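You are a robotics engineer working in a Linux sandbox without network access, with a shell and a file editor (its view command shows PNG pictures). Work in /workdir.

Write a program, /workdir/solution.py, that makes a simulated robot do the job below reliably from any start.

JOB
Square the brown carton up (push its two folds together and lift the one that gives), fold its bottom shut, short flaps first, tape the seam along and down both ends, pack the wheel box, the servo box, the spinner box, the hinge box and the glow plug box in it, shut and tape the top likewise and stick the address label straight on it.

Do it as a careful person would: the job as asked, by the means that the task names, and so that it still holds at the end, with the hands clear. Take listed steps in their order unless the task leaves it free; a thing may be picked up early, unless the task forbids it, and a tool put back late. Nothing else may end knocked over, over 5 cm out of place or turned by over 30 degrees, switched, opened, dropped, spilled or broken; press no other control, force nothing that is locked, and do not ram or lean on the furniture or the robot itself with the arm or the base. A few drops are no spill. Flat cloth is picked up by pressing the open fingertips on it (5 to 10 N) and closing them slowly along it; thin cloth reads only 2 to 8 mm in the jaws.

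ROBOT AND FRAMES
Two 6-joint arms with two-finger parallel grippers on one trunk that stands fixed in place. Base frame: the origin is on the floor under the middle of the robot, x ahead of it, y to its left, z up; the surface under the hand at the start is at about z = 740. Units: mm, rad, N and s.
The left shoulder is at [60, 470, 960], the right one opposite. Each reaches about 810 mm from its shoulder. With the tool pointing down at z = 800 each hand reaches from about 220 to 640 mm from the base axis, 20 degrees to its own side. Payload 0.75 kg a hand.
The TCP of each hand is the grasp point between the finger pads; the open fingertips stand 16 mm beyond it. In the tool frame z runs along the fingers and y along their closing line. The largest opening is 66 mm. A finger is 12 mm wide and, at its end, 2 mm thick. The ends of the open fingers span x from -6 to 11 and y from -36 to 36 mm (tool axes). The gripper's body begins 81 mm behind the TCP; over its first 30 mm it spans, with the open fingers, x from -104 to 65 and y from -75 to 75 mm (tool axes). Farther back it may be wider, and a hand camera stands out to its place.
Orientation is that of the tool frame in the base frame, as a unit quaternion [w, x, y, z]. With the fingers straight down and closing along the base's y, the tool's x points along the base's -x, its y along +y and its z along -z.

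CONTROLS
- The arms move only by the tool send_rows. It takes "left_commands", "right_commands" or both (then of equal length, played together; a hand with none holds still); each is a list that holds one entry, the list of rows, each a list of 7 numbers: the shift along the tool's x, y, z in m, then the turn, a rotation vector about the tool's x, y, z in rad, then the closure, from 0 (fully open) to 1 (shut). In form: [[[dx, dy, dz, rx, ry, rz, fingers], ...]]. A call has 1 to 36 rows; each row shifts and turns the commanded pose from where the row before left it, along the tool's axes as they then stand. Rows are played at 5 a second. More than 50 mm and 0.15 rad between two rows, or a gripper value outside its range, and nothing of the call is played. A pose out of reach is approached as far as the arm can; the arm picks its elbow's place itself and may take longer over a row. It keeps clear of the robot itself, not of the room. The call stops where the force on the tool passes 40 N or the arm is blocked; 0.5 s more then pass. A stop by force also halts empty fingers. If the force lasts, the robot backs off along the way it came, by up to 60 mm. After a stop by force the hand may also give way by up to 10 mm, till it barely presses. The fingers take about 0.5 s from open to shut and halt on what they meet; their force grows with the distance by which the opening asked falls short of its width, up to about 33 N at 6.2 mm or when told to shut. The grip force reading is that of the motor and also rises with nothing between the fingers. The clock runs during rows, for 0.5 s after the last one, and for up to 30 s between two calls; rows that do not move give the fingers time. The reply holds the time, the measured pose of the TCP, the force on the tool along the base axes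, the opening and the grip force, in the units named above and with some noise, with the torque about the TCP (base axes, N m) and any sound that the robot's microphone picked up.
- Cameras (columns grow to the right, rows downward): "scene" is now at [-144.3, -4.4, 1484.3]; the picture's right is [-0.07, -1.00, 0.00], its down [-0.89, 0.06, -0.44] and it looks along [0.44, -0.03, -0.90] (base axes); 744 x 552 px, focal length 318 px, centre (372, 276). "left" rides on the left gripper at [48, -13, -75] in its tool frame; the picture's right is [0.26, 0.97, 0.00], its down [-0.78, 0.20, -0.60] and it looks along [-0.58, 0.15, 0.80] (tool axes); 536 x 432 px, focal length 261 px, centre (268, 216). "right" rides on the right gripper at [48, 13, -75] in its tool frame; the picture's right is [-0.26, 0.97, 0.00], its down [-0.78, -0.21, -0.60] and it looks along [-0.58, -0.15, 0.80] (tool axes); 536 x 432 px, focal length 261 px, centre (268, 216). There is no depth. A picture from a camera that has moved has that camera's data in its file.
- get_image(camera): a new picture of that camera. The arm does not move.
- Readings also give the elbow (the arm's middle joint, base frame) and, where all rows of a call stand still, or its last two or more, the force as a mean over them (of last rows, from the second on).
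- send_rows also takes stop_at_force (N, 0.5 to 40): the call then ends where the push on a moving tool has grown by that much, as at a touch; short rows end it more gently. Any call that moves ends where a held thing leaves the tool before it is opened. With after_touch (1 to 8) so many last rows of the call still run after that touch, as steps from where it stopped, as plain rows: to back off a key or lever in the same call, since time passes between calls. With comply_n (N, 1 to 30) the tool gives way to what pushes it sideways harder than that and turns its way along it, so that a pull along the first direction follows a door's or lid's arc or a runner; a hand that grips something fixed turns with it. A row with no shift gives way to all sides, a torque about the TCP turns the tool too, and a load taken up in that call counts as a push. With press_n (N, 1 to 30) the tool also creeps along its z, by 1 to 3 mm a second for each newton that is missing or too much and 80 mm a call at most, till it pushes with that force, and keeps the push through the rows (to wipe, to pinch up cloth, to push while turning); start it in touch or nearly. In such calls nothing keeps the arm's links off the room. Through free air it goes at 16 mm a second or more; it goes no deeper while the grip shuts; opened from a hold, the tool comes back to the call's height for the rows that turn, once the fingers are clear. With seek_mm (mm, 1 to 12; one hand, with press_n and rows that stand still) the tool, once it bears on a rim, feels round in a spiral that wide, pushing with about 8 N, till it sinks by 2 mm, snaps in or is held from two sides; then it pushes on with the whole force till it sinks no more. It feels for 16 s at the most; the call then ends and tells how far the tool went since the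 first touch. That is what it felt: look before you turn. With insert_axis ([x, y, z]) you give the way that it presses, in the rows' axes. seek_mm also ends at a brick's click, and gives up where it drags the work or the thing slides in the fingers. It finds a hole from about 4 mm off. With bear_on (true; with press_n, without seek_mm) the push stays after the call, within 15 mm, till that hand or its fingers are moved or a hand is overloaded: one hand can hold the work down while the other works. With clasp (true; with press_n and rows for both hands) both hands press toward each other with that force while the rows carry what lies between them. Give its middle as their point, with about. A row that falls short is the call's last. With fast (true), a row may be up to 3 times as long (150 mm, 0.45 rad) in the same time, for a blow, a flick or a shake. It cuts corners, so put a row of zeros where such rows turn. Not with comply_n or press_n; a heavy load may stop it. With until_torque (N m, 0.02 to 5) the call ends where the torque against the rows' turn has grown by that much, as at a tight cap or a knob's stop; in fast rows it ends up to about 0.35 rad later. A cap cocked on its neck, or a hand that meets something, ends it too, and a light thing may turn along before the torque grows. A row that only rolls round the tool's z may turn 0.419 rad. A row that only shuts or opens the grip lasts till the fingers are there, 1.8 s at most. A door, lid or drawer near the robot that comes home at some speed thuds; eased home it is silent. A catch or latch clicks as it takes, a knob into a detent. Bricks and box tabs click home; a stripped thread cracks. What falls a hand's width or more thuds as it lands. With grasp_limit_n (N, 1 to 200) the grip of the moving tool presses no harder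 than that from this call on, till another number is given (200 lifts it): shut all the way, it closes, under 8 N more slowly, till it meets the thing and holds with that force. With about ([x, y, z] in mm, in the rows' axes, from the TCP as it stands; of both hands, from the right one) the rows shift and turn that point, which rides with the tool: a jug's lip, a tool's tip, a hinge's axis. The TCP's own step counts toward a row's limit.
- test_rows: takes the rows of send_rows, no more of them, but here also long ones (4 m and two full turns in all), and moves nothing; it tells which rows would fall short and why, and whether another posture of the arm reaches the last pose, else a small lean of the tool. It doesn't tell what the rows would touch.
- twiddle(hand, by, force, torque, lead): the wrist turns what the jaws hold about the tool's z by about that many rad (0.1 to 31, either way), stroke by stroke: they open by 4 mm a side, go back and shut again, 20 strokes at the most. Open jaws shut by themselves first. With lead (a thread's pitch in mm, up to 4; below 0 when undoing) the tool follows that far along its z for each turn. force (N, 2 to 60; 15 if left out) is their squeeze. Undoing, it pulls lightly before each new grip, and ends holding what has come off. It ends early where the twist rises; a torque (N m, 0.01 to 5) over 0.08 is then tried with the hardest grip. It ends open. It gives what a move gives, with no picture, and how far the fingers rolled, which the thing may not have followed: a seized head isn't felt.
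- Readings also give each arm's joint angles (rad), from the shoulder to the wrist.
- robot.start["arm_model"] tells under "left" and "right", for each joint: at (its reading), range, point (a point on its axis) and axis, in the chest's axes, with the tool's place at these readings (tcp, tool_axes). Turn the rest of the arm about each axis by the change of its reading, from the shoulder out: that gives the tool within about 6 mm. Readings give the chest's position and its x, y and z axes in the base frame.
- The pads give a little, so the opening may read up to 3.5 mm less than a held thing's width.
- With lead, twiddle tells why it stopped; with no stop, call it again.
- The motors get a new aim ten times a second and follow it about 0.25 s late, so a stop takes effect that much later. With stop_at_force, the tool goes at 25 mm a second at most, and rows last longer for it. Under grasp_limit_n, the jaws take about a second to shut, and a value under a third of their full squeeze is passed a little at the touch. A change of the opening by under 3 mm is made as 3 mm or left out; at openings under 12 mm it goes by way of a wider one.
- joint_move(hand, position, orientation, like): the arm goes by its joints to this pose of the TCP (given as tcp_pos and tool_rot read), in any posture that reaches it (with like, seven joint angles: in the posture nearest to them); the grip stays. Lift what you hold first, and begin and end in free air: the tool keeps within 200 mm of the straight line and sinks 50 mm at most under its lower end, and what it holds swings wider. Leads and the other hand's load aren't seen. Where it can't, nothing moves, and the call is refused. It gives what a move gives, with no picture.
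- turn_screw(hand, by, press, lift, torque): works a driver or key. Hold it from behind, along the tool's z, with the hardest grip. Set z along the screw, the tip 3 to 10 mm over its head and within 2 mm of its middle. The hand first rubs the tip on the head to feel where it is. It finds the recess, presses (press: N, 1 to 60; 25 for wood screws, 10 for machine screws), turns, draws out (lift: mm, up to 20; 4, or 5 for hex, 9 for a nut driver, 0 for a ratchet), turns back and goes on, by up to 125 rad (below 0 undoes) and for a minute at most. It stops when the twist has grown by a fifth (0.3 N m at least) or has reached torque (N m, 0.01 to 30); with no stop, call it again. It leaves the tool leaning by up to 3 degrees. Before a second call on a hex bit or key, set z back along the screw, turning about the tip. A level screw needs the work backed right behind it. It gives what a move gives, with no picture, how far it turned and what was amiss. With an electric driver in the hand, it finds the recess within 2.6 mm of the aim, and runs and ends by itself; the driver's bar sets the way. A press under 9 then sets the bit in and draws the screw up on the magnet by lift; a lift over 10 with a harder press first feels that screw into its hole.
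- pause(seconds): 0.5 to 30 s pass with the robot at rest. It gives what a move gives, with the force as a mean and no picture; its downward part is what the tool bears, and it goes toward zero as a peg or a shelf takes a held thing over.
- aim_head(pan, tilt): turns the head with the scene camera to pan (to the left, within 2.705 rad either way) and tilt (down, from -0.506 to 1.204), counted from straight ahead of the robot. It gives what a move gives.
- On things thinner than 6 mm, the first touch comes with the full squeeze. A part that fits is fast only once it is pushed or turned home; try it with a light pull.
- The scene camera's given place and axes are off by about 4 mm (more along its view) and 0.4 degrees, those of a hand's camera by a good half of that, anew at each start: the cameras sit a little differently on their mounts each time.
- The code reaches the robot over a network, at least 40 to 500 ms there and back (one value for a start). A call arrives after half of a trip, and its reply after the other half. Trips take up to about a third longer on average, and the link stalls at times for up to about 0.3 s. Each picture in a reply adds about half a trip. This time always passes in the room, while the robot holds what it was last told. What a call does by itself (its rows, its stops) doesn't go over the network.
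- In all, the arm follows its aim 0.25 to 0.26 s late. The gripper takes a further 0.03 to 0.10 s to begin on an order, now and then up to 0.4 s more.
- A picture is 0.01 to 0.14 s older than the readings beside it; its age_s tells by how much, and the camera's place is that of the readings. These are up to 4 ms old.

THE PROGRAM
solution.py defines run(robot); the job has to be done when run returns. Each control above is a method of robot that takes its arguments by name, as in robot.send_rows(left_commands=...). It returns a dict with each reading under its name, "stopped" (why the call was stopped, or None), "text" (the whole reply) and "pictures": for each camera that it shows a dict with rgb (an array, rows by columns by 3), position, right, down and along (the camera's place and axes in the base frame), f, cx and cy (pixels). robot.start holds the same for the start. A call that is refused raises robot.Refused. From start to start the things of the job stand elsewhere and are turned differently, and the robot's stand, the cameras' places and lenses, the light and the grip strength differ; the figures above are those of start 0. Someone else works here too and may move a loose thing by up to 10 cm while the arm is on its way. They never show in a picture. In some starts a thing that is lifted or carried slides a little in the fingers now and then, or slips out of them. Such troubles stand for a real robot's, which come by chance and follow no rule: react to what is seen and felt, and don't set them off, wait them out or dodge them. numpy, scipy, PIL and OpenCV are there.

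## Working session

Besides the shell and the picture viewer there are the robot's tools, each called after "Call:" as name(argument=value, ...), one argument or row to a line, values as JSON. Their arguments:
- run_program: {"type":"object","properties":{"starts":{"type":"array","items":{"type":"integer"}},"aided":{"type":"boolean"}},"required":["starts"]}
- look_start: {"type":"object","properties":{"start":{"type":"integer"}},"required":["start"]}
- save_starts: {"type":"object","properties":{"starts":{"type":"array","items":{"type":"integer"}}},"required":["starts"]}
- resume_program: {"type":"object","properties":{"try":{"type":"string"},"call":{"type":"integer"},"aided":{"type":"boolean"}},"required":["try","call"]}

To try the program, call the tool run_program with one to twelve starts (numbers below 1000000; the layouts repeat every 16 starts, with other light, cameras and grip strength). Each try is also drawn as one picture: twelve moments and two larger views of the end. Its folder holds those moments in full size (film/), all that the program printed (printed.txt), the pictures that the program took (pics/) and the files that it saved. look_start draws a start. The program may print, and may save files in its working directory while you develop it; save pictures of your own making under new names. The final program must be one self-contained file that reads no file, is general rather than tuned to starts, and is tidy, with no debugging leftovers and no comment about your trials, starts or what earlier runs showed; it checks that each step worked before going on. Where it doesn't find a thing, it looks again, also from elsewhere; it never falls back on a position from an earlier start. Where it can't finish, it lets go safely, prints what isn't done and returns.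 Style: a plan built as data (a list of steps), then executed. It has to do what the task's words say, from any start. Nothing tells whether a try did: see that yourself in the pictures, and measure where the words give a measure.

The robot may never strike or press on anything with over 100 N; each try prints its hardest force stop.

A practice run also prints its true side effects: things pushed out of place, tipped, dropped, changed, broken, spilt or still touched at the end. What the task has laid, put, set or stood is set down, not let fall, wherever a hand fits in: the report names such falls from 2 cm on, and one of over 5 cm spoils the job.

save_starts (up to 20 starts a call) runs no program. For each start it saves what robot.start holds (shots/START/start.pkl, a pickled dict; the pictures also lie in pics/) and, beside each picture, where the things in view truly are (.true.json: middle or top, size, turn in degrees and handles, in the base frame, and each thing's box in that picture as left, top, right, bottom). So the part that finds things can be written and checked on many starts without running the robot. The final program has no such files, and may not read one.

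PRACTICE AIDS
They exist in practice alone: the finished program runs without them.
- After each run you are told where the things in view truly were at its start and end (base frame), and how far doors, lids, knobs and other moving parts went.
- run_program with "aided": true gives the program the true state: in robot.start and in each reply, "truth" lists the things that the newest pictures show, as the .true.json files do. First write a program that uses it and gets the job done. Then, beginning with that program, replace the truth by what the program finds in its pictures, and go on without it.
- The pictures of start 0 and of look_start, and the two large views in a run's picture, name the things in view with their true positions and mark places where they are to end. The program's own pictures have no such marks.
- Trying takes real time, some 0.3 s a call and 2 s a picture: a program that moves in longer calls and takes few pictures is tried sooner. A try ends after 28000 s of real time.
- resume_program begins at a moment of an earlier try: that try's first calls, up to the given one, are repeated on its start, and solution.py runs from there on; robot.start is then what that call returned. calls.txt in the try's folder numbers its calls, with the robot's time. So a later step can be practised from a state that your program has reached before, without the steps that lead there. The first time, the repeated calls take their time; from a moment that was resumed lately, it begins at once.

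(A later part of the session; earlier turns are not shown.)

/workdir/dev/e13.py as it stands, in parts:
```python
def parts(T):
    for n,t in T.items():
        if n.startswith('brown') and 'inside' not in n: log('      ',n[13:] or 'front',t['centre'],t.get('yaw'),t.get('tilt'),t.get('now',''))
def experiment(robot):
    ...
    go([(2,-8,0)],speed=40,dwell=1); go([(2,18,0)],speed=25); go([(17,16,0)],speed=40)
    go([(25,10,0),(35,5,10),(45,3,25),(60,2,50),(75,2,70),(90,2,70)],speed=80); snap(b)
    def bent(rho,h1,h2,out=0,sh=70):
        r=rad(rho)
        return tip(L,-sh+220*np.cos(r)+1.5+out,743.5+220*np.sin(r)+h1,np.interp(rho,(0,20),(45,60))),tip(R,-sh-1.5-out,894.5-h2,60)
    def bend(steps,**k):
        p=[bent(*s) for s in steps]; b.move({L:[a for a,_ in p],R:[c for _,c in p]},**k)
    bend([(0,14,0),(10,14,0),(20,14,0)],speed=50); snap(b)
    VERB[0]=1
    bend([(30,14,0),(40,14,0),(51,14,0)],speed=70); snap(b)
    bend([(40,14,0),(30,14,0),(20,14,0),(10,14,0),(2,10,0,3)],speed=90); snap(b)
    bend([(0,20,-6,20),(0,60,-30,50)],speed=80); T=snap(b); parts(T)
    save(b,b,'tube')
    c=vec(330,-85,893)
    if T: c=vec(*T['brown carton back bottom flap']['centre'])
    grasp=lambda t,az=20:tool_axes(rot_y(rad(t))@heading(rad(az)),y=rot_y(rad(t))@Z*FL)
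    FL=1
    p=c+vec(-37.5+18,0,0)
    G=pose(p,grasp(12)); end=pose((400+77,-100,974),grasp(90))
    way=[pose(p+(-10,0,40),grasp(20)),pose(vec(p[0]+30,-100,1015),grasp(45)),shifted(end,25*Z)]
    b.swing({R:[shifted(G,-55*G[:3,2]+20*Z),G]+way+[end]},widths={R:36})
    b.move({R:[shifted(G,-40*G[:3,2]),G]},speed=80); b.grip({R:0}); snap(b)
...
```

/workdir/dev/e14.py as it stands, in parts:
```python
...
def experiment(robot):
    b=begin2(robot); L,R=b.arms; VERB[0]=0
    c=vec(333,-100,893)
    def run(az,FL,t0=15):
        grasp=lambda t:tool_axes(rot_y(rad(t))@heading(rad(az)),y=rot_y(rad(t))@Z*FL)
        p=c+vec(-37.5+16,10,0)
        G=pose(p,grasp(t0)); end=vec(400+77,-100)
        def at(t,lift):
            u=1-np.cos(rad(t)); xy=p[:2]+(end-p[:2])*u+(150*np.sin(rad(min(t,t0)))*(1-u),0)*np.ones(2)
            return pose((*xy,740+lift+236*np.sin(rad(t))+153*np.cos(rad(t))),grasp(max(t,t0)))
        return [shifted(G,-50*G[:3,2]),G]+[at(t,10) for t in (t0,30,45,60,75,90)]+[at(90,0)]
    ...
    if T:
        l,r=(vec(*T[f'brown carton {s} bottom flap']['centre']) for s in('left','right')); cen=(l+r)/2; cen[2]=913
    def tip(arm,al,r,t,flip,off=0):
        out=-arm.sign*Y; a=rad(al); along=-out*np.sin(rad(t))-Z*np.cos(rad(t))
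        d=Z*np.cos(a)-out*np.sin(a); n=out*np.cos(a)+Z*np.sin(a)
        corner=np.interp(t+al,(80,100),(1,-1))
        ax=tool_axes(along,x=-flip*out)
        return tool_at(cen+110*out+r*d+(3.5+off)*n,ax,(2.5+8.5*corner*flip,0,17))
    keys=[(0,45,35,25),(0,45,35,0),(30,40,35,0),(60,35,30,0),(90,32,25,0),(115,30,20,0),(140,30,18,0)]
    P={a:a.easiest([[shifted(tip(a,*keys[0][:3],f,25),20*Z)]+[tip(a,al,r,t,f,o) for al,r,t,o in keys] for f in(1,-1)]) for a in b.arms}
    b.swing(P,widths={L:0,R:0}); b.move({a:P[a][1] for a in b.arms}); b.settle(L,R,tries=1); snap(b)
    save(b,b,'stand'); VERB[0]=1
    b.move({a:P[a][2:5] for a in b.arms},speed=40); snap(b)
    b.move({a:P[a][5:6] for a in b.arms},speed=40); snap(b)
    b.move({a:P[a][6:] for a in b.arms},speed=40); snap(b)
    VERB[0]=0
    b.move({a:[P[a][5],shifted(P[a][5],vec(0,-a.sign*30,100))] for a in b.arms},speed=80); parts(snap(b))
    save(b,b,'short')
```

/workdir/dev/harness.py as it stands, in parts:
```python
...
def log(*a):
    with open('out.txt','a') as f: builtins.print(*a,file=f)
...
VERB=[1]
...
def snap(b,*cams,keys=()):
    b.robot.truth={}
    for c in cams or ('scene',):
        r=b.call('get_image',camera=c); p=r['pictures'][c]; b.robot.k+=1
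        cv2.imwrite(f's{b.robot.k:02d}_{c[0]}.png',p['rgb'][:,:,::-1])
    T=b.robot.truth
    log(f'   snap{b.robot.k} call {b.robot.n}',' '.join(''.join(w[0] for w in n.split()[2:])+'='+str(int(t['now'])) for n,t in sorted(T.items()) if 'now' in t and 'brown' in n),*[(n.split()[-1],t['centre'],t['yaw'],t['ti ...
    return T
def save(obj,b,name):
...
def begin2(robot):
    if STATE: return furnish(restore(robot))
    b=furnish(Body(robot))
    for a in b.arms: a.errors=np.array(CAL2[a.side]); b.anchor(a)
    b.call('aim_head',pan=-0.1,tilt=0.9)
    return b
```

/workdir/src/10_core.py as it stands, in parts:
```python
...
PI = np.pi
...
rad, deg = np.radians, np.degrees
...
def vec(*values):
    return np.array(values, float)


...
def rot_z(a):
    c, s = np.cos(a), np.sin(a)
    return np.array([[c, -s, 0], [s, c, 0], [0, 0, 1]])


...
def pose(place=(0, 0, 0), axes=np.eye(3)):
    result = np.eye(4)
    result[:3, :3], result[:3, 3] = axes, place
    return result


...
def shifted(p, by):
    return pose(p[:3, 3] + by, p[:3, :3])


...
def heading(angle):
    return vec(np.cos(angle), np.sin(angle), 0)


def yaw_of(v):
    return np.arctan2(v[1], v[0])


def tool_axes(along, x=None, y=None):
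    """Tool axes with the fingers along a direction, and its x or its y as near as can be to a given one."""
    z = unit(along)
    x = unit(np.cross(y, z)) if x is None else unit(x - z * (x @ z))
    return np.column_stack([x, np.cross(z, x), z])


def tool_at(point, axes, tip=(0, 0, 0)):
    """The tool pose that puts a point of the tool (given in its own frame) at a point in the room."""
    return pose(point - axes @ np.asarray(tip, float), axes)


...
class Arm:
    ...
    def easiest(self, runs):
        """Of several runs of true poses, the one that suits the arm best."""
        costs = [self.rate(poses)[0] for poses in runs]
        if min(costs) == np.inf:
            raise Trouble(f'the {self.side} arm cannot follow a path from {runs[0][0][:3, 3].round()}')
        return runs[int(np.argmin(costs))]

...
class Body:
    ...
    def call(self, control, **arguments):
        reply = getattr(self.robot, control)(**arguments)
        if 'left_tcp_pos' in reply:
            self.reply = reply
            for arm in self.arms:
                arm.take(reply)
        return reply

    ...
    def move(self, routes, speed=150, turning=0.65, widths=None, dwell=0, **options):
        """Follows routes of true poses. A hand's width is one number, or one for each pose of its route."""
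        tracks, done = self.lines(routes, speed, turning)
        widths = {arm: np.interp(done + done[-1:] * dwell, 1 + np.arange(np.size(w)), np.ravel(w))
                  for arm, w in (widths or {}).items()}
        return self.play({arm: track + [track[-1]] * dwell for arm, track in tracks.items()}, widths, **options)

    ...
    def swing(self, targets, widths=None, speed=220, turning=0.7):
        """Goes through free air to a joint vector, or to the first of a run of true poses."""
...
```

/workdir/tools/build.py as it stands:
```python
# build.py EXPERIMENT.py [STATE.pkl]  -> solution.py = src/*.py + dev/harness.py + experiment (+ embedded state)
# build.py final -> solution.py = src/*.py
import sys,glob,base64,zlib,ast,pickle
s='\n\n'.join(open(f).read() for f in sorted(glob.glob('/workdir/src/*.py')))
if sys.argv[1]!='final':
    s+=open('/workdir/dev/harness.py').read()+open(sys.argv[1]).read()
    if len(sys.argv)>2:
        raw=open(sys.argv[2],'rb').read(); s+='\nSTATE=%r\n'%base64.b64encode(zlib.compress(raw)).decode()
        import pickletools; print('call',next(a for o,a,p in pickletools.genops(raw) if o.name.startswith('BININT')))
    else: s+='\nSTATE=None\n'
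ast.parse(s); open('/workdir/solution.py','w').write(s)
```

Call:
resume_program(
  try="032_start2",
  call=19,
  aided=true,
)

```text
start 2: the program ran to its end; ended at 72 s after 21 calls; force stops 0; side effects: none; picture: runs/035_start2/film.png
truly, at the start (base frame, mm): brown carton middle [420.0, -10.0, 742.0], turned -90.0 degrees; wheel box middle [407.0, 209.0, 753.0], turned 68.0 degrees; brown carton inside top [375.0, -10.0, 818.0], turned -90.0 degrees; servo box middle [318.0, 365.0, 755.0], turned -176.0 degrees; spinner box middle [278.0, 212.0, 760.0], turned 89.0 degrees; hinge box middle [498.0, 342.0, 750.0], turned -34.0 degrees; glow plug box middle [283.0, 283.0, 751.0], turned 179.0 degrees; address label middle [555.0, -375.0, 815.0], turned -90.0 degrees; brown carton front bottom flap middle [331.0, -10.0, 742.0], turned to 0.0 degrees (shut 90.0, open 0.0); brown carton left bottom flap middle [335.0, 25.0, 748.0], turned to 0.0 degrees (shut 90.0, open 0.0); brown carton back bottom flap middle [331.0, -160.0, 751.0], turned to 0.0 degrees (shut 90.0, open 0.0); brown carton left wall middle [420.0, 25.0, 748.0], turned to 2.0 degrees (shut 90.0, open 0.0); brown carton back wall middle [420.0, -160.0, 751.0], turned to 178.0 degrees (shut 90.0, open 0.0); brown carton left top flap middle [505.0, 25.0, 748.0], turned to 0.0 degrees (shut 90.0, open 0.0); brown carton front top flap middle [509.0, -10.0, 742.0], turned to 0.0 degrees (shut 90.0, open 0.0); brown carton back top flap middle [509.0, -160.0, 751.0], turned to 0.0 degrees (shut 90.0, open 0.0)
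truly, at the end (base frame, mm): brown carton middle [333.0, -103.0, 866.0], turned -45.0 degrees; wheel box middle [407.0, 212.0, 753.0], turned 68.0 degrees; brown carton inside top [387.0, -49.0, 911.0], turned -45.0 degrees; servo box middle [318.0, 365.0, 755.0], turned -176.0 degrees; spinner box middle [278.0, 212.0, 760.0], turned 89.0 degrees; hinge box middle [498.0, 342.0, 750.0], turned -34.0 degrees; glow plug box middle [283.0, 283.0, 751.0], turned 179.0 degrees; address label middle [555.0, -375.0, 815.0], turned -90.0 degrees; brown carton left bottom flap middle [329.0, -4.0, 951.0], turned to 1.3 degrees (shut 90.0, open 0.0); brown carton right bottom flap middle [484.0, -163.0, 951.0], turned to 1.1 degrees (shut 90.0, open 0.0); brown carton back bottom flap middle [481.0, -63.0, 955.0], turned to -0.4 degrees (shut 90.0, open 0.0); brown carton front bottom flap middle [333.0, -103.0, 955.0], turned to 0.4 degrees (shut 90.0, open 0.0); brown carton left wall middle [329.0, -3.0, 866.0], turned to 59.9 degrees (shut 90.0, open 0.0); brown carton right wall middle [484.0, -163.0, 866.0], turned to 59.9 degrees (shut 90.0, open 0.0); brown carton back wall middle [481.0, -63.0, 866.0], turned to 120.1 degrees (shut 90.0, open 0.0); brown carton left top flap middle [329.0, -3.0, 782.0], turned to 0.0 degrees (shut 90.0, open 0.0)
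truly, parts that move: brown carton front bottom flap turns from 90 (shut) to 0 (open) degrees: 0 at the start, 0 to 0.4 on the way, 0.4 at the end; brown carton left bottom flap turns from 90 (shut) to 0 (open) degrees: 0 at the start, 0 to 2.2 on the way, 1.3 at the end; brown carton back bottom flap turns from 90 (shut) to 0 (open) degrees: 0 at the start, -4.3 to 0.5 on the way, -0.4 at the end; brown carton left wall turns from 90 (shut) to 0 (open) degrees: 2 at the start, 2 to 80.5 on the way, 59.9 at the end; brown carton back wall turns from 90 (shut) to 0 (open) degrees: 178 at the start, 99.5 to 178 on the way, 120.1 at the end; brown carton left top flap turns from 90 (shut) to 0 (open) degrees: 0 at the start, 0 to 0 on the way, 0 at the end; brown carton front top flap turns from 90 (shut) to 0 (open) degrees: 0 at the start, 0 to 1.4 on the way, 1.4 at the end; brown carton back top flap turns from 90 (shut) to 0 (open) degrees: 0 at the start, 0 to 0 on the way, 0 at the end
```

```bash
cd /workdir && tools/show 240,90,500,350 3 1.4 | cut -c1-170
```

```text
 snap1 call 28 bbf=0 bw=103 fbf=0 ftf=1 lbf=0 ltf=0 lw=76 rbf=0 ('carton', [326.0, -82.0, 866.0], -90.0, 90)
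 front [326.0, -82.0, 866.0] 
 back bottom flap [476.0, -116.0, 955.0] 0.5
 left top flap [402.0, 13.0, 782.0] 0.0
 left wall [402.0, 13.0, 866.0] 76.9
 right bottom flap [401.0, -211.0, 951.0] -0.0
 left bottom flap [402.0, 13.0, 951.0] 0.0
 back wall [476.0, -116.0, 866.0] 103.1
 front bottom flap [327.0, -82.0, 955.0] 0.2
 front top flap [327.0, -82.0, 778.0] 1.4
 snap2 call 32 bbf=0 bw=103 fbf=0 lbf=0 ltf=0 lw=76 rbf=0 rw=76 ('carton', [326.0, -82.0, 866.0], -90.0, 90)
== saved stand at call 32 t 61.3
 33 64s l goal [402. -7. 947.] err [ 0.6 1.8 -4.8] 0.3 F [-6.7 8.5 -1.1] w 0.0 g 26.0 
 33 64s r goal [ 402. -187. 950.] err [ 1.9 -0.5 0.1] 0.3 F [-5.8 -4.4 0.5] w 0.0 g 23.3 
 snap3 call 34 bbf=0 bw=138 fbf=0 lbf=2 ltf=0 lw=41 rbf=1 rw=41 ('carton', [338.0, -87.0, 866.0], -54.0, 90)
 35 66s l goal [402. -19. 934.] err [ 1.7 2.4 -5.5] 0.4 F [-7. 10.3 -1.1] w 0.0 g 25.6 
 35 66s r goal [ 402. -174. 937.] err [0.6 0.6 0.4] 0.3 F [-7.2 -5.5 0.2] w 0.0 g 23.1 
 snap4 call 36 bbf=0 bw=145 fbf=0 lbf=1 ltf=0 lw=34 rbf=1 rw=34 ('carton', [331.0, -84.0, 866.0], -47.0, 90)
 37 68s l goal [402. -11. 910.] err [ 1.7 -3.4 13.7] 2.1 F [-3.1 5.2 12.3] w 0.0 g 25.7 
 37 68s r goal [ 402. -182. 912.] err [ 0.2 0.2 -1.6] 0.2 F [ 0.5 -0.2 3.4] w 0.0 g 23.5 
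 snap5 call 38 bbf=0 bw=143 fbf=0 lbf=1 ltf=0 lw=36 rbf=1 rw=36 ('carton', [329.0, -87.0, 867.0], -48.0, 90)
 snap6 call 40 bbf=0 bw=120 fbf=0 lbf=1 ltf=0 lw=59 rbf=1 rw=59 ('carton', [333.0, -103.0, 866.0], -45.0, 90)
 front [333.0, -103.0, 866.0] 
 left bottom flap [329.0, -4.0, 951.0] 1.3
 right bottom flap [484.0, -163.0, 951.0] 1.1
 back bottom flap [481.0, -63.0, 955.0] -0.4
 front bottom flap [333.0, -103.0, 955.0] 0.4
 left wall [329.0, -3.0, 866.0] 59.9
 right wall [484.0, -163.0, 866.0] 59.9
 back wall [481.0, -63.0, 866.0] 120.1
 left top flap [329.0, -3.0, 782.0] 0.0
== saved short at call 40 t 71.2
```

View /workdir/v/a.png

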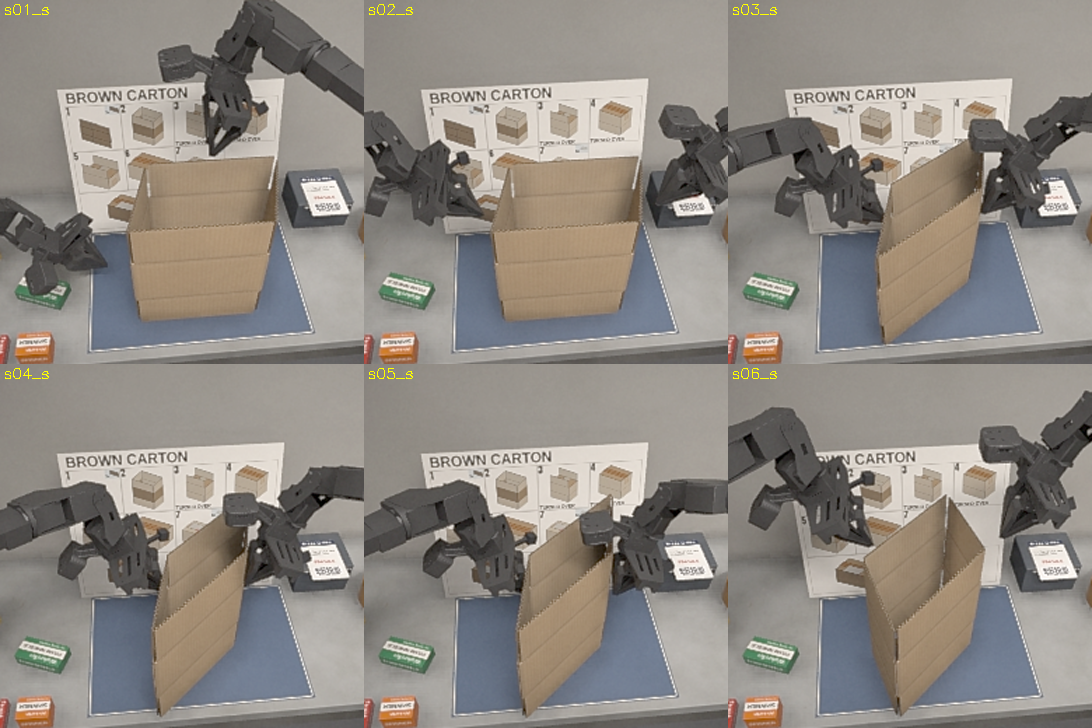

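```bash
cd /workdir
python3 - <<'E'
s=open('/workdir/dev/e13.py').read()
s=s[:s.index("    c=vec(330")]
s=s.replace("bend([(30,14,0),(40,14,0),(51,14,0)],speed=70); snap(b)","bend([(30,14,0),(40,14,0),(46,14,0)],speed=70); b.call('pause',seconds=15); snap(b)")
s=s.replace("    VERB[0]=1\n","").replace("T=snap(b); parts(T)","snap(b); b.call('pause',seconds=10); snap(b)")
open('/workdir/dev/e13.py','w').write(s)
E
python3 tools/build.py dev/e13.py
```

```text
(no output)
```

Call:
run_program(
  starts=[2],
  aided=true,
)

```text
start 2: the program ran to its end; ended at 60 s after 22 calls; force stops 0; side effects: none; picture: runs/036_start2/film.png
truly, at the start (base frame, mm): brown carton middle [420.0, -10.0, 742.0], turned -90.0 degrees; wheel box middle [407.0, 209.0, 753.0], turned 68.0 degrees; brown carton inside top [375.0, -10.0, 818.0], turned -90.0 degrees; servo box middle [318.0, 365.0, 755.0], turned -176.0 degrees; spinner box middle [278.0, 212.0, 760.0], turned 89.0 degrees; hinge box middle [498.0, 342.0, 750.0], turned -34.0 degrees; glow plug box middle [283.0, 283.0, 751.0], turned 179.0 degrees; address label middle [555.0, -375.0, 815.0], turned -90.0 degrees; brown carton front bottom flap middle [331.0, -10.0, 742.0], turned to 0.0 degrees (shut 90.0, open 0.0); brown carton left bottom flap middle [335.0, 25.0, 748.0], turned to 0.0 degrees (shut 90.0, open 0.0); brown carton back bottom flap middle [331.0, -160.0, 751.0], turned to 0.0 degrees (shut 90.0, open 0.0); brown carton left wall middle [420.0, 25.0, 748.0], turned to 2.0 degrees (shut 90.0, open 0.0); brown carton back wall middle [420.0, -160.0, 751.0], turned to 178.0 degrees (shut 90.0, open 0.0); brown carton left top flap middle [505.0, 25.0, 748.0], turned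 to 0.0 degrees (shut 90.0, open 0.0); brown carton front top flap middle [509.0, -10.0, 742.0], turned to 0.0 degrees (shut 90.0, open 0.0); brown carton back top flap middle [509.0, -160.0, 751.0], turned to 0.0 degrees (shut 90.0, open 0.0)
truly, at the end (base frame, mm): brown carton middle [420.0, -72.0, 742.0], turned -90.0 degrees; wheel box middle [407.0, 212.0, 753.0], turned 68.0 degrees; servo box middle [318.0, 365.0, 755.0], turned -176.0 degrees; spinner box middle [278.0, 212.0, 760.0], turned 89.0 degrees; hinge box middle [498.0, 342.0, 750.0], turned -34.0 degrees; glow plug box middle [283.0, 283.0, 751.0], turned 179.0 degrees; address label middle [555.0, -375.0, 815.0], turned -90.0 degrees; brown carton left wall middle [420.0, 35.0, 819.0], turned to 86.5 degrees (shut 90.0, open 0.0); brown carton left bottom flap middle [335.0, 35.0, 819.0], turned to 0.0 degrees (shut 90.0, open 0.0); brown carton left top flap middle [505.0, 35.0, 819.0], turned to 0.0 degrees (shut 90.0, open 0.0); brown carton right wall middle [420.0, -188.0, 818.0], turned to 86.5 degrees (shut 90.0, open 0.0); brown carton right bottom flap middle [335.0, -188.0, 818.0], turned to -0.0 degrees (shut 90.0, open 0.0); brown carton right top flap middle [505.0, -188.0, 818.0], turned to -0.0 degrees (shut 90.0, open 0.0); brown carton back wall middle [420.0, -81.0, 895.0], turned to 93.5 degrees (shut 90.0, open 0.0); brown carton back bottom flap middle [331.0, -81.0, 895.0], turned to 0.0 degrees (shut 90.0, open 0.0); brown carton front bottom flap middle [331.0, -72.0, 742.0], turned to 0.2 degrees (shut 90.0, open 0.0)
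truly, parts that move: brown carton front bottom flap turns from 90 (shut) to 0 (open) degrees: 0 at the start, 0 to 0.2 on the way, 0.2 at the end; brown carton left bottom flap turns from 90 (shut) to 0 (open) degrees: 0 at the start, 0 to 0 on the way, 0 at the end; brown carton back bottom flap turns from 90 (shut) to 0 (open) degrees: 0 at the start, 0 to 0 on the way, 0 at the end; brown carton left wall turns from 90 (shut) to 0 (open) degrees: 2 at the start, 2 to 135 on the way, 86.5 at the end; brown carton back wall turns from 90 (shut) to 0 (open) degrees: 178 at the start, 45 to 178 on the way, 93.5 at the end; brown carton left top flap turns from 90 (shut) to 0 (open) degrees: 0 at the start, 0 to 0 on the way, 0 at the end; brown carton front top flap turns from 90 (shut) to 0 (open) degrees: 0 at the start, 0 to 0.3 on the way, 0.3 at the end; brown carton back top flap turns from 90 (shut) to 0 (open) degrees: 0 at the start, 0 to 0 on the way, 0 at the end
```

```bash
cd /workdir && tools/show | cut -c1-170
```

```text
touch [ -0.3 230.6 737.9] [ 1.5 -163.1 739.4] [-6.1 4.3 4.9] [-10.7 -5.9 14.7]
 snap1 call 11 bbf=0 bw=87 fbf=0 ftf=0 lbf=0 ltf=0 lw=92 rbf=0 ('carton', [420.0, -83.0, 745.0], -89.0, 2)
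 snap2 call 13 bbf=0 btf=0 bw=70 lbf=0 ltf=0 lw=109 rbf=0 rw=109 ('carton', [418.0, -81.0, 784.0], -90.0, 22)
 snap3 call 16 bbf=0 btf=0 bw=45 lbf=0 ltf=0 lw=135 rbf=0 rw=135 ('carton', [420.0, -103.0, 829.0], -90.0, 53)
 snap4 call 18 bbf=0 bw=88 fbf=0 ftf=0 lbf=0 ltf=0 lw=91 rbf=0 ('carton', [421.0, -73.0, 752.0], -90.0, 5)
 snap5 call 20 bbf=0 bw=93 fbf=0 ftf=0 lbf=0 ltf=0 lw=86 rbf=0 ('carton', [420.0, -72.0, 742.0], -90.0, 0)
 snap6 call 22 bbf=0 btf=0 bw=93 fbf=0 lbf=0 ltf=0 lw=86 rbf=0 ('carton', [420.0, -72.0, 742.0], -90.0, 0)
== saved tube at call 22 t 59.3
```

```bash
cd /workdir
python3 - <<'E'
s=open('/workdir/dev/e14.py').read()
s=s.replace("c=vec(333,-100,893)","c=vec(331,-81,895)")
s=s.replace("keys=[(0,45,35,25),(0,45,35,0),(30,40,35,0),(60,35,30,0),(90,32,25,0),(115,30,20,0),(140,30,18,0)]","keys=[(0,60,35,25),(0,60,35,0),(15,60,35,0),(30,58,35,0),(60,50,30,0),(90,40,25,0),(115,34,20,0),(135,30,18,0)]")
s=s.replace("widths={L:0,R:0}); b.move({a:P[a][1]","widths={L:66,R:66}); b.move({a:P[a][1]")
s=s[:s.index("    b.move({a:P[a][2:5]")]+'''    for i,j in((2,4),(4,5),(5,6),(6,7),(7,8),(8,9)):
        b.move({a:P[a][i:j] for a in b.arms},speed=40); snap(b)
    VERB[0]=0
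    b.move({a:[P[a][6],shifted(P[a][6],vec(0,-a.sign*30,100))] for a in b.arms},speed=80); parts(snap(b))
    save(b,b,'short')
'''
open('/workdir/dev/e14.py','w').write(s)
E
python3 tools/build.py dev/e14.py runs/036_start2/state_tube.pkl && python3 tools/dry.py | tail -3
```

```text
call 22
  30s 2 l[402.  -9. 912.] r[ 402. -176.  914.] 
  32s 9 l[ 402.    7. 1034.] r[ 402. -192. 1037.] 
save short
```

Call:
resume_program(
  try="036_start2",
  call=22,
  aided=true,
)

```text
start 2: the program ran to its end; ended at 102 s after 27 calls; force stops 0; side effects: none; picture: runs/037_start2/film.png
truly, at the start (base frame, mm): brown carton middle [420.0, -10.0, 742.0], turned -90.0 degrees; wheel box middle [407.0, 209.0, 753.0], turned 68.0 degrees; brown carton inside top [375.0, -10.0, 818.0], turned -90.0 degrees; servo box middle [318.0, 365.0, 755.0], turned -176.0 degrees; spinner box middle [278.0, 212.0, 760.0], turned 89.0 degrees; hinge box middle [498.0, 342.0, 750.0], turned -34.0 degrees; glow plug box middle [283.0, 283.0, 751.0], turned 179.0 degrees; address label middle [555.0, -375.0, 815.0], turned -90.0 degrees; brown carton front bottom flap middle [331.0, -10.0, 742.0], turned to 0.0 degrees (shut 90.0, open 0.0); brown carton left bottom flap middle [335.0, 25.0, 748.0], turned to 0.0 degrees (shut 90.0, open 0.0); brown carton back bottom flap middle [331.0, -160.0, 751.0], turned to 0.0 degrees (shut 90.0, open 0.0); brown carton left wall middle [420.0, 25.0, 748.0], turned to 2.0 degrees (shut 90.0, open 0.0); brown carton back wall middle [420.0, -160.0, 751.0], turned to 178.0 degrees (shut 90.0, open 0.0); brown carton left top flap middle [505.0, 25.0, 748.0], turned to 0.0 degrees (shut 90.0, open 0.0); brown carton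 front top flap middle [509.0, -10.0, 742.0], turned to 0.0 degrees (shut 90.0, open 0.0); brown carton back top flap middle [509.0, -160.0, 751.0], turned to 0.0 degrees (shut 90.0, open 0.0)
truly, at the end (base frame, mm): brown carton middle [321.0, -111.0, 866.0], turned -86.0 degrees; wheel box middle [407.0, 212.0, 753.0], turned 68.0 degrees; brown carton inside top [398.0, -106.0, 911.0], turned -86.0 degrees; servo box middle [318.0, 365.0, 755.0], turned -176.0 degrees; spinner box middle [278.0, 212.0, 760.0], turned 89.0 degrees; hinge box middle [498.0, 342.0, 750.0], turned -34.0 degrees; glow plug box middle [283.0, 283.0, 751.0], turned 179.0 degrees; address label middle [555.0, -375.0, 815.0], turned -90.0 degrees; brown carton left bottom flap middle [391.0, -29.0, 935.0], turned to 54.5 degrees (shut 90.0, open 0.0); brown carton right bottom flap middle [405.0, -191.0, 937.0], turned to 51.8 degrees (shut 90.0, open 0.0); brown carton back bottom flap middle [476.0, -107.0, 955.0], turned to -1.5 degrees (shut 90.0, open 0.0); brown carton front bottom flap middle [321.0, -111.0, 955.0], turned to -0.8 degrees (shut 90.0, open 0.0); brown carton left wall middle [390.0, 2.0, 866.0], turned to 87.2 degrees (shut 90.0, open 0.0); brown carton right wall middle [406.0, -221.0, 866.0], turned to 87.2 degrees (shut 90.0, open 0.0); brown carton back wall middle [475.0, -107.0, 866.0], turned to 92.8 degrees (shut 90.0, open 0.0); brown carton left top flap middle [390.0, 2.0, 782.0], turned to 0.0 degrees (shut 90.0, open 0.0)
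truly, parts that move: brown carton front bottom flap turns from 90 (shut) to 0 (open) degrees: 0 at the start, -3.5 to 0.2 on the way, -0.8 at the end; brown carton left bottom flap turns from 90 (shut) to 0 (open) degrees: 0 at the start, 0 to 105.9 on the way, 54.5 at the end; brown carton back bottom flap turns from 90 (shut) to 0 (open) degrees: 0 at the start, -5 to 0.4 on the way, -1.5 at the end; brown carton left wall turns from 90 (shut) to 0 (open) degrees: 2 at the start, 2 to 135 on the way, 87.2 at the end; brown carton back wall turns from 90 (shut) to 0 (open) degrees: 178 at the start, 45 to 178 on the way, 92.8 at the end; brown carton left top flap turns from 90 (shut) to 0 (open) degrees: 0 at the start, 0 to 0 on the way, 0 at the end; brown carton front top flap turns from 90 (shut) to 0 (open) degrees: 0 at the start, 0 to 1.4 on the way, 1.4 at the end; brown carton back top flap turns from 90 (shut) to 0 (open) degrees: 0 at the start, -0.5 to 2 on the way, 0 at the end
```

```bash
cd /workdir && tools/show 240,90,500,350 5 1.15 | cut -c1-170 | grep -v '^ [a-z]* [a-z]* [a-z[]'
```

```text
 snap1 call 31 bbf=0 bw=95 fbf=0 lbf=0 ltf=0 lw=84 rbf=0 rw=84 ('carton', [324.0, -103.0, 866.0], -90.0, 90)
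 front [324.0, -103.0, 866.0] 
 snap2 call 35 bbf=0 bw=95 fbf=0 lbf=0 ltf=0 lw=84 rbf=0 rw=84 ('carton', [324.0, -103.0, 866.0], -90.0, 90)
== saved stand at call 35 t 87.3
 36 90s l goal [401. 7. 979.] err [ 3.8 2.8 -3.7] 0.3 F [-7.2 9.9 -1.1] w 66.1 g 0.0 
 36 90s r goal [ 400. -223. 982.] err [ 0.1 -3.2 -0.9] 0.6 F [-6.6 -7.1 -0.2] w 66.1 g 0.0 
 snap3 call 37 bbf=0 bw=95 fbf=0 lbf=10 ltf=0 lw=84 rbf=10 rw=84 ('carton', [321.0, -111.0, 866.0], -85.0, 90)
 38 91s l goal [401. -7. 973.] err [ 3.1 3.6 -1. ] 0.3 F [-5.6 11.3 0.3] w 66.1 g 0.1 
 38 91s r goal [ 401. -209. 975.] err [ 0.9 -4.4 1.1] 0.5 F [-5.8 -6.8 1.7] w 66.1 g 0.2 
 snap4 call 39 bbf=0 bw=95 fbf=0 lbf=24 ltf=0 lw=84 rbf=24 rw=84 ('carton', [321.0, -111.0, 866.0], -85.0, 90)
 40 93s l goal [400. -31. 955.] err [ 4.8 2.9 -0.9] 0.7 F [-7.3 13. 1.8] w 66.1 g 0.1 
 40 93s r goal [ 401. -185. 957.] err [ 2.2 -4.4 2.6] 0.4 F [-5.2 -8.7 3.8] w 66.1 g 0.0 
 snap5 call 41 bbf=-3 btf=1 bw=95 fbf=-3 lbf=56 ltf=0 lw=84 rbf=55 ('carton', [323.0, -111.0, 866.0], -85.0, 90)
 42 95s l goal [401. -38. 934.] err [8.7 3.1 5.8] 1.0 F [-5.3 13.1 5.5] w 65.8 g 0.2 
 42 95s r goal [ 401. -177. 937.] err [ 2.1 -2.6 6.9] 0.6 F [-5.5 -8. 7.1] w 66.1 g 0.0 
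 snap6 call 43 bbf=-2 btf=2 bw=93 fbf=-2 lbf=76 ltf=0 lw=87 rbf=78 ('carton', [325.0, -112.0, 866.0], -85.0, 90)
 44 97s l goal [401. -32. 920.] err [ 3.1 -3.9 10.4] 2.4 F [-3.2 5.5 4.8] w 65.5 g 0.1 
 44 97s r goal [ 400. -183. 922.] err [-0.7 4.5 9.9] 1.3 F [-6. -2.7 9.2] w 66.1 g 0.1 
 snap7 call 45 bbf=-1 btf=0 bw=92 fbf=-1 lbf=90 ltf=0 lw=87 rbf=94 ('carton', [321.0, -112.0, 866.0], -85.0, 90)
 46 98s l goal [401. -24. 912.] err [-0.6 -4.6 8.5] 1.7 F [ 9.5 -12. 5.2] w 65.8 g 0.1 
 46 98s r goal [ 400. -191. 914.] err [-0.2 10.4 16.8] 2.7 F [ 3.9 6.2 26. ] w 65.8 g 0.0 
 snap8 call 47 bbf=-1 btf=0 bw=92 fbf=0 lbf=105 ltf=0 lw=87 rbf=95 ('carton', [320.0, -112.0, 866.0], -85.0, 90)
 snap9 call 49 bbf=-1 btf=0 bw=92 fbf=0 lbf=54 ltf=0 lw=87 rbf=51 ('carton', [321.0, -111.0, 866.0], -86.0, 90)
 front [321.0, -111.0, 866.0] 
== saved short at call 49 t 101.4
```

View /workdir/v/a.png

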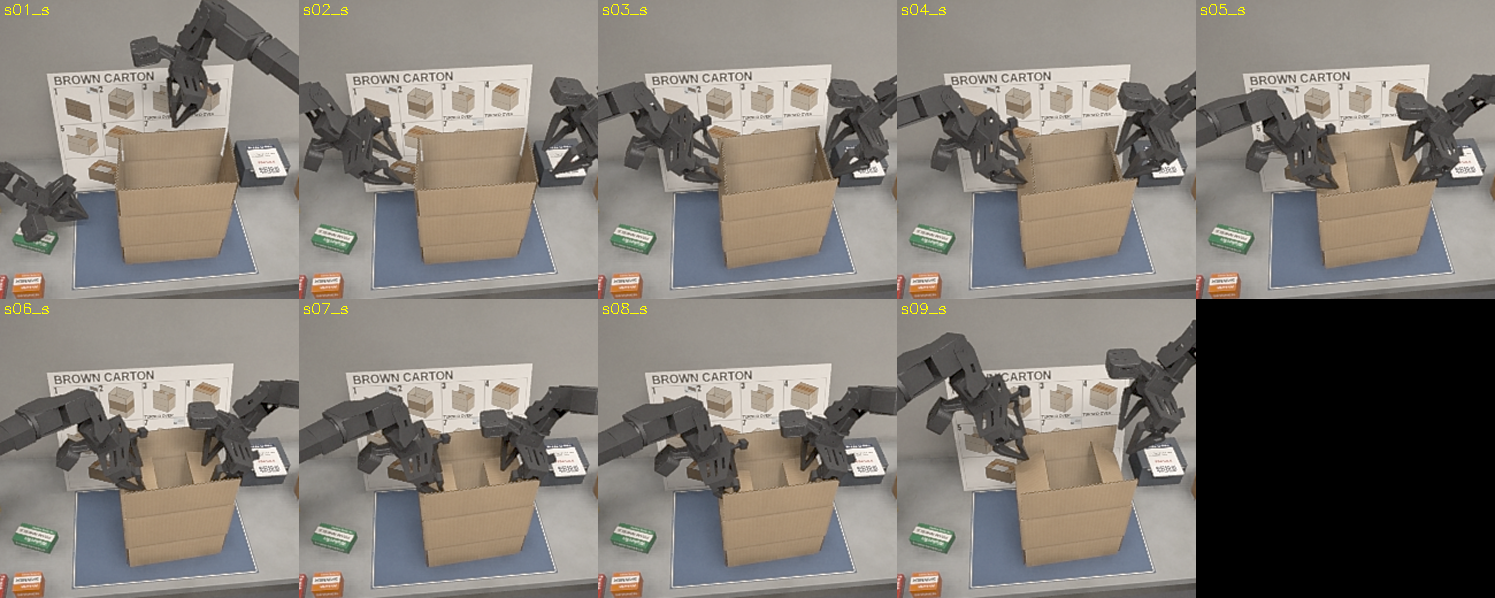

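```bash
cd /workdir
cat > dev/lib2.py <<'E'
def parts(T):
    for n,t in T.items():
        if n.startswith('brown') and 'inside' not in n: log('      ',n[13:] or 'front',t['centre'],t.get('now',''))
def standing(T,default):
    """frame: x along the seam (toward the left wall), z up, origin on the bench"""
    if 'brown carton' not in T: return default
    t=T['brown carton']; u=heading(rad(t['yaw']+180)); th=rad(T['brown carton left wall']['now']) if 'brown carton left wall' in T else PI/2
    c=vec(*t['centre'])+76.75*(np.sin(th)*np.cross(u,Z)-np.cos(th)*u); c[2]=740
    return pose(c,rot_z(yaw_of(u)))
E
cat dev/lib2.py - > dev/e15.py <<'E'
def experiment(robot):
    b=begin2(robot); L,R=b.arms
    F=standing(snap(b),pose((398,-109,740),rot_z(rad(94))))
    b.obstacles['carton']=(F@pose((0,0,126)),vec(114,80,126))
    def tip(arm,al,r,t,side,lat=22,off=0):
        out=-arm.sign*X; a=rad(al); along=-out*np.tan(rad(t))-Z+side*Y*np.tan(rad(lat))
        d=Z*np.cos(a)-out*np.sin(a); n=out*np.cos(a)+Z*np.sin(a)
        return F@tool_at(173*Z+110*out+r*d+(3.5+off)*n+side*25*Y,tool_axes(along,x=-side*Y),(11,0,17))
    keys=[(55,60,20,60),(55,60,20,3),(75,58,20,0),(90,55,15,0),(105,55,15,0),(120,55,15,0),(135,55,15,0),(145,55,15,0)]
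    P={a:a.easiest([[tip(a,al,r,t,s,off=o) for al,r,t,o in keys] for s in(1,-1)]) for a in b.arms}
    b.swing(P,widths={L:0,R:0}); b.move({a:P[a][1] for a in b.arms},speed=80)
    for i,j in((2,4),(4,5),(5,6),(6,7),(7,8)):
        b.move({a:P[a][i:j] for a in b.arms},speed=40); snap(b)
    VERB[0]=0
    b.move({a:P[a][5:0:-1] for a in b.arms},speed=80); snap(b)
    b.move({a:P[a][2:7] for a in b.arms},speed=60); b.call('pause',seconds=15); snap(b)
    b.move({a:P[a][5::-1] for a in b.arms},speed=80); snap(b)
    save(b,b,'short')
E
python3 tools/build.py dev/e15.py runs/037_start2/state_short.pkl && python3 tools/dry.py | tail -12
```

```text
call 49
   8s 36 l[ 420.   -3. 1018.] r[ 434. -211. 1018.] {'lq5': 0.03}
   9s 4 l[422. -36. 971.] r[ 432. -178.  971.] 
  11s 5 l[423. -47. 936.] r[ 431. -167.  936.] {'arms': 7.85}
  12s 2 l[423. -46. 921.] r[ 431. -168.  921.] {'arms': 8.82}
  13s 2 l[422. -41. 908.] r[ 432. -173.  908.] {'arms': 14.44}
  14s 2 l[422. -33. 896.] r[ 432. -181.  896.] 
  15s 2 l[421. -26. 889.] r[ 433. -187.  889.] 
  18s 7 l[422. -36. 971.] r[ 432. -178.  971.] {'arms': 7.85}
  20s 10 l[422. -33. 896.] r[ 432. -181.  896.] {'arms': 7.85}
  23s 10 l[ 420.   -3. 1018.] r[ 434. -211. 1018.] {'arms': 7.85}
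save short
```

Call:
resume_program(
  try="037_start2",
  call=49,
  aided=true,
)

```text
start 2: the program ran to its end; ended at 146 s after 20 calls; force stops 0; side effects: none; picture: runs/038_start2/film.png
truly, at the start (base frame, mm): brown carton middle [420.0, -10.0, 742.0], turned -90.0 degrees; wheel box middle [407.0, 209.0, 753.0], turned 68.0 degrees; brown carton inside top [375.0, -10.0, 818.0], turned -90.0 degrees; servo box middle [318.0, 365.0, 755.0], turned -176.0 degrees; spinner box middle [278.0, 212.0, 760.0], turned 89.0 degrees; hinge box middle [498.0, 342.0, 750.0], turned -34.0 degrees; glow plug box middle [283.0, 283.0, 751.0], turned 179.0 degrees; address label middle [555.0, -375.0, 815.0], turned -90.0 degrees; brown carton front bottom flap middle [331.0, -10.0, 742.0], turned to 0.0 degrees (shut 90.0, open 0.0); brown carton left bottom flap middle [335.0, 25.0, 748.0], turned to 0.0 degrees (shut 90.0, open 0.0); brown carton back bottom flap middle [331.0, -160.0, 751.0], turned to 0.0 degrees (shut 90.0, open 0.0); brown carton left wall middle [420.0, 25.0, 748.0], turned to 2.0 degrees (shut 90.0, open 0.0); brown carton back wall middle [420.0, -160.0, 751.0], turned to 178.0 degrees (shut 90.0, open 0.0); brown carton left top flap middle [505.0, 25.0, 748.0], turned to 0.0 degrees (shut 90.0, open 0.0); brown carton front top flap middle [509.0, -10.0, 742.0], turned to 0.0 degrees (shut 90.0, open 0.0); brown carton back top flap middle [509.0, -160.0, 751.0], turned to 0.0 degrees (shut 90.0, open 0.0)
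truly, at the end (base frame, mm): brown carton middle [321.0, -111.0, 866.0], turned -85.0 degrees; wheel box middle [407.0, 212.0, 753.0], turned 68.0 degrees; brown carton inside top [398.0, -104.0, 911.0], turned -85.0 degrees; servo box middle [318.0, 365.0, 755.0], turned -176.0 degrees; spinner box middle [278.0, 212.0, 760.0], turned 89.0 degrees; hinge box middle [498.0, 342.0, 750.0], turned -34.0 degrees; glow plug box middle [283.0, 283.0, 751.0], turned 179.0 degrees; address label middle [555.0, -375.0, 815.0], turned -90.0 degrees; brown carton left bottom flap middle [390.0, -33.0, 922.0], turned to 77.2 degrees (shut 90.0, open 0.0); brown carton right bottom flap middle [406.0, -181.0, 920.0], turned to 79.2 degrees (shut 90.0, open 0.0); brown carton back bottom flap middle [476.0, -104.0, 955.0], turned to -1.4 degrees (shut 90.0, open 0.0); brown carton left wall middle [389.0, 4.0, 866.0], turned to 87.4 degrees (shut 90.0, open 0.0); brown carton right wall middle [407.0, -219.0, 866.0], turned to 87.4 degrees (shut 90.0, open 0.0); brown carton front bottom flap middle [320.0, -111.0, 955.0], turned to -1.4 degrees (shut 90.0, open 0.0); brown carton back wall middle [475.0, -104.0, 866.0], turned to 92.6 degrees (shut 90.0, open 0.0); brown carton left top flap middle [389.0, 4.0, 782.0], turned to 0.0 degrees (shut 90.0, open 0.0)
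truly, parts that move: brown carton front bottom flap turns from 90 (shut) to 0 (open) degrees: 0 at the start, -3.5 to 0.2 on the way, -1.4 at the end; brown carton left bottom flap turns from 90 (shut) to 0 (open) degrees: 0 at the start, 0 to 139.4 on the way, 77.2 at the end; brown carton back bottom flap turns from 90 (shut) to 0 (open) degrees: 0 at the start, -5 to 0.4 on the way, -1.4 at the end; brown carton left wall turns from 90 (shut) to 0 (open) degrees: 2 at the start, 2 to 88.4 on the way, 87.4 at the end; brown carton back wall turns from 90 (shut) to 0 (open) degrees: 178 at the start, 91.6 to 178 on the way, 92.6 at the end; brown carton left top flap turns from 90 (shut) to 0 (open) degrees: 0 at the start, 0 to 0 on the way, 0 at the end; brown carton front top flap turns from 90 (shut) to 0 (open) degrees: 0 at the start, 0 to 0 on the way, 0 at the end; brown carton back top flap turns from 90 (shut) to 0 (open) degrees: 0 at the start, 0 to 0 on the way, 0 at the end
```

```bash
cd /workdir && tools/show 240,90,500,350 5 1.15 | cut -c1-170 | grep -v '^ [a-z]* [a-z]* [a-z[]'
```

```text
 snap1 call 50 bbf=-1 bw=92 fbf=0 lbf=54 ltf=0 lw=87 rbf=51 rw=87 ('carton', [321.0, -111.0, 866.0], -86.0, 90)
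 51 112s l goal [ 420. -4. 1018.] err [ 0. -0.9 -6.2] 1.1 F [-1.6 1.2 1.7] w 0.0 g 23.2 
 51 112s r goal [ 434. -211. 1018.] err [-2.5 0.6 -2.5] 0.3 F [-0.6 -0.2 1.1] w 0.0 g 25.9 
 52 113s l goal [422. -36. 971.] err [-0.4 1.4 -4.8] 1.0 F [-6.7 9.8 -0.2] w 0.0 g 22.6 
 52 113s r goal [ 432. -179. 971.] err [-3.3 -0.5 -2.3] 0.3 F [0.3 0.2 3.2] w 0.0 g 25.6 
 53 115s l goal [423. -47. 936.] err [0.7 0.5 1.6] 0.3 F [-4.3 8.8 1.4] w 0.0 g 22.7 
 53 115s r goal [ 431. -167. 936.] err [-1. 2. 3.9] 0.5 F [-8.3 -5.6 2.4] w 0.0 g 25.7 
 snap2 call 54 bbf=-1 bw=92 fbf=-1 lbf=84 lw=87 rbf=84 rtf=0 rw=87 ('carton', [323.0, -111.0, 866.0], -86.0, 90)
 55 116s l goal [422. -46. 921.] err [-1.4 1.2 -2.2] 0.6 F [ 2.5 -3.4 5.6] w 0.0 g 23.3 
 55 116s r goal [ 431. -168. 921.] err [-1.6 2.8 3.5] 0.4 F [0.9 3.2 5.2] w 0.0 g 26.1 
 snap3 call 56 bbf=-1 bw=92 fbf=-1 lbf=103 ltf=0 lw=87 rbf=99 rw=87 ('carton', [322.0, -111.0, 866.0], -86.0, 90)
 57 118s l goal [422. -42. 908.] err [-1.8 0.3 -1.2] 0.6 F [ 8.8 -12.9 2.4] w 0.0 g 22.9 
 57 118s r goal [ 431. -173. 908.] err [-2.4 3.1 4.7] 0.5 F [1. 4.2 4.2] w 0.0 g 25.2 
 snap4 call 58 bbf=-1 bw=92 fbf=-1 lbf=117 ltf=0 lw=87 rbf=112 rw=87 ('carton', [321.0, -111.0, 866.0], -86.0, 90)
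 59 120s l goal [422. -34. 896.] err [-1.8 -0.6 -0.1] 0.7 F [ 7.6 -11.7 3.2] w 0.0 g 23.2 
 59 120s r goal [ 432. -181. 896.] err [-2.6 2.6 4. ] 0.6 F [-0.8 2.1 5.2] w 0.0 g 25.7 
 snap5 call 60 bbf=-1 bw=92 lbf=131 ltf=0 lw=87 rbf=128 rtf=0 rw=87 ('carton', [322.0, -111.0, 866.0], -86.0, 90)
 61 121s l goal [421. -27. 889.] err [-2.5 -1.2 0.7] 0.3 F [ 6.8 -11.5 0.2] w 0.0 g 23.3 
 61 121s r goal [ 432. -188. 889.] err [-2.4 3.9 3.5] 0.6 F [0. 3.8 6.6] w 0.0 g 25.5 
 snap6 call 62 bbf=-1 bw=92 lbf=139 ltf=0 lw=87 rbf=137 rtf=0 rw=87 ('carton', [321.0, -111.0, 866.0], -85.0, 90)
 snap7 call 64 bbf=-1 bw=92 fbf=-1 lbf=76 ltf=0 lw=87 rbf=74 rw=87 ('carton', [321.0, -110.0, 866.0], -85.0, 90)
 snap8 call 67 bbf=-1 bw=92 lbf=130 ltf=0 lw=87 rbf=133 rtf=0 rw=87 ('carton', [322.0, -111.0, 866.0], -85.0, 90)
 snap9 call 69 bbf=-1 bw=92 fbf=-1 lbf=77 ltf=0 lw=87 rbf=79 rw=87 ('carton', [321.0, -111.0, 866.0], -85.0, 90)
== saved short at call 69 t 145.8
```

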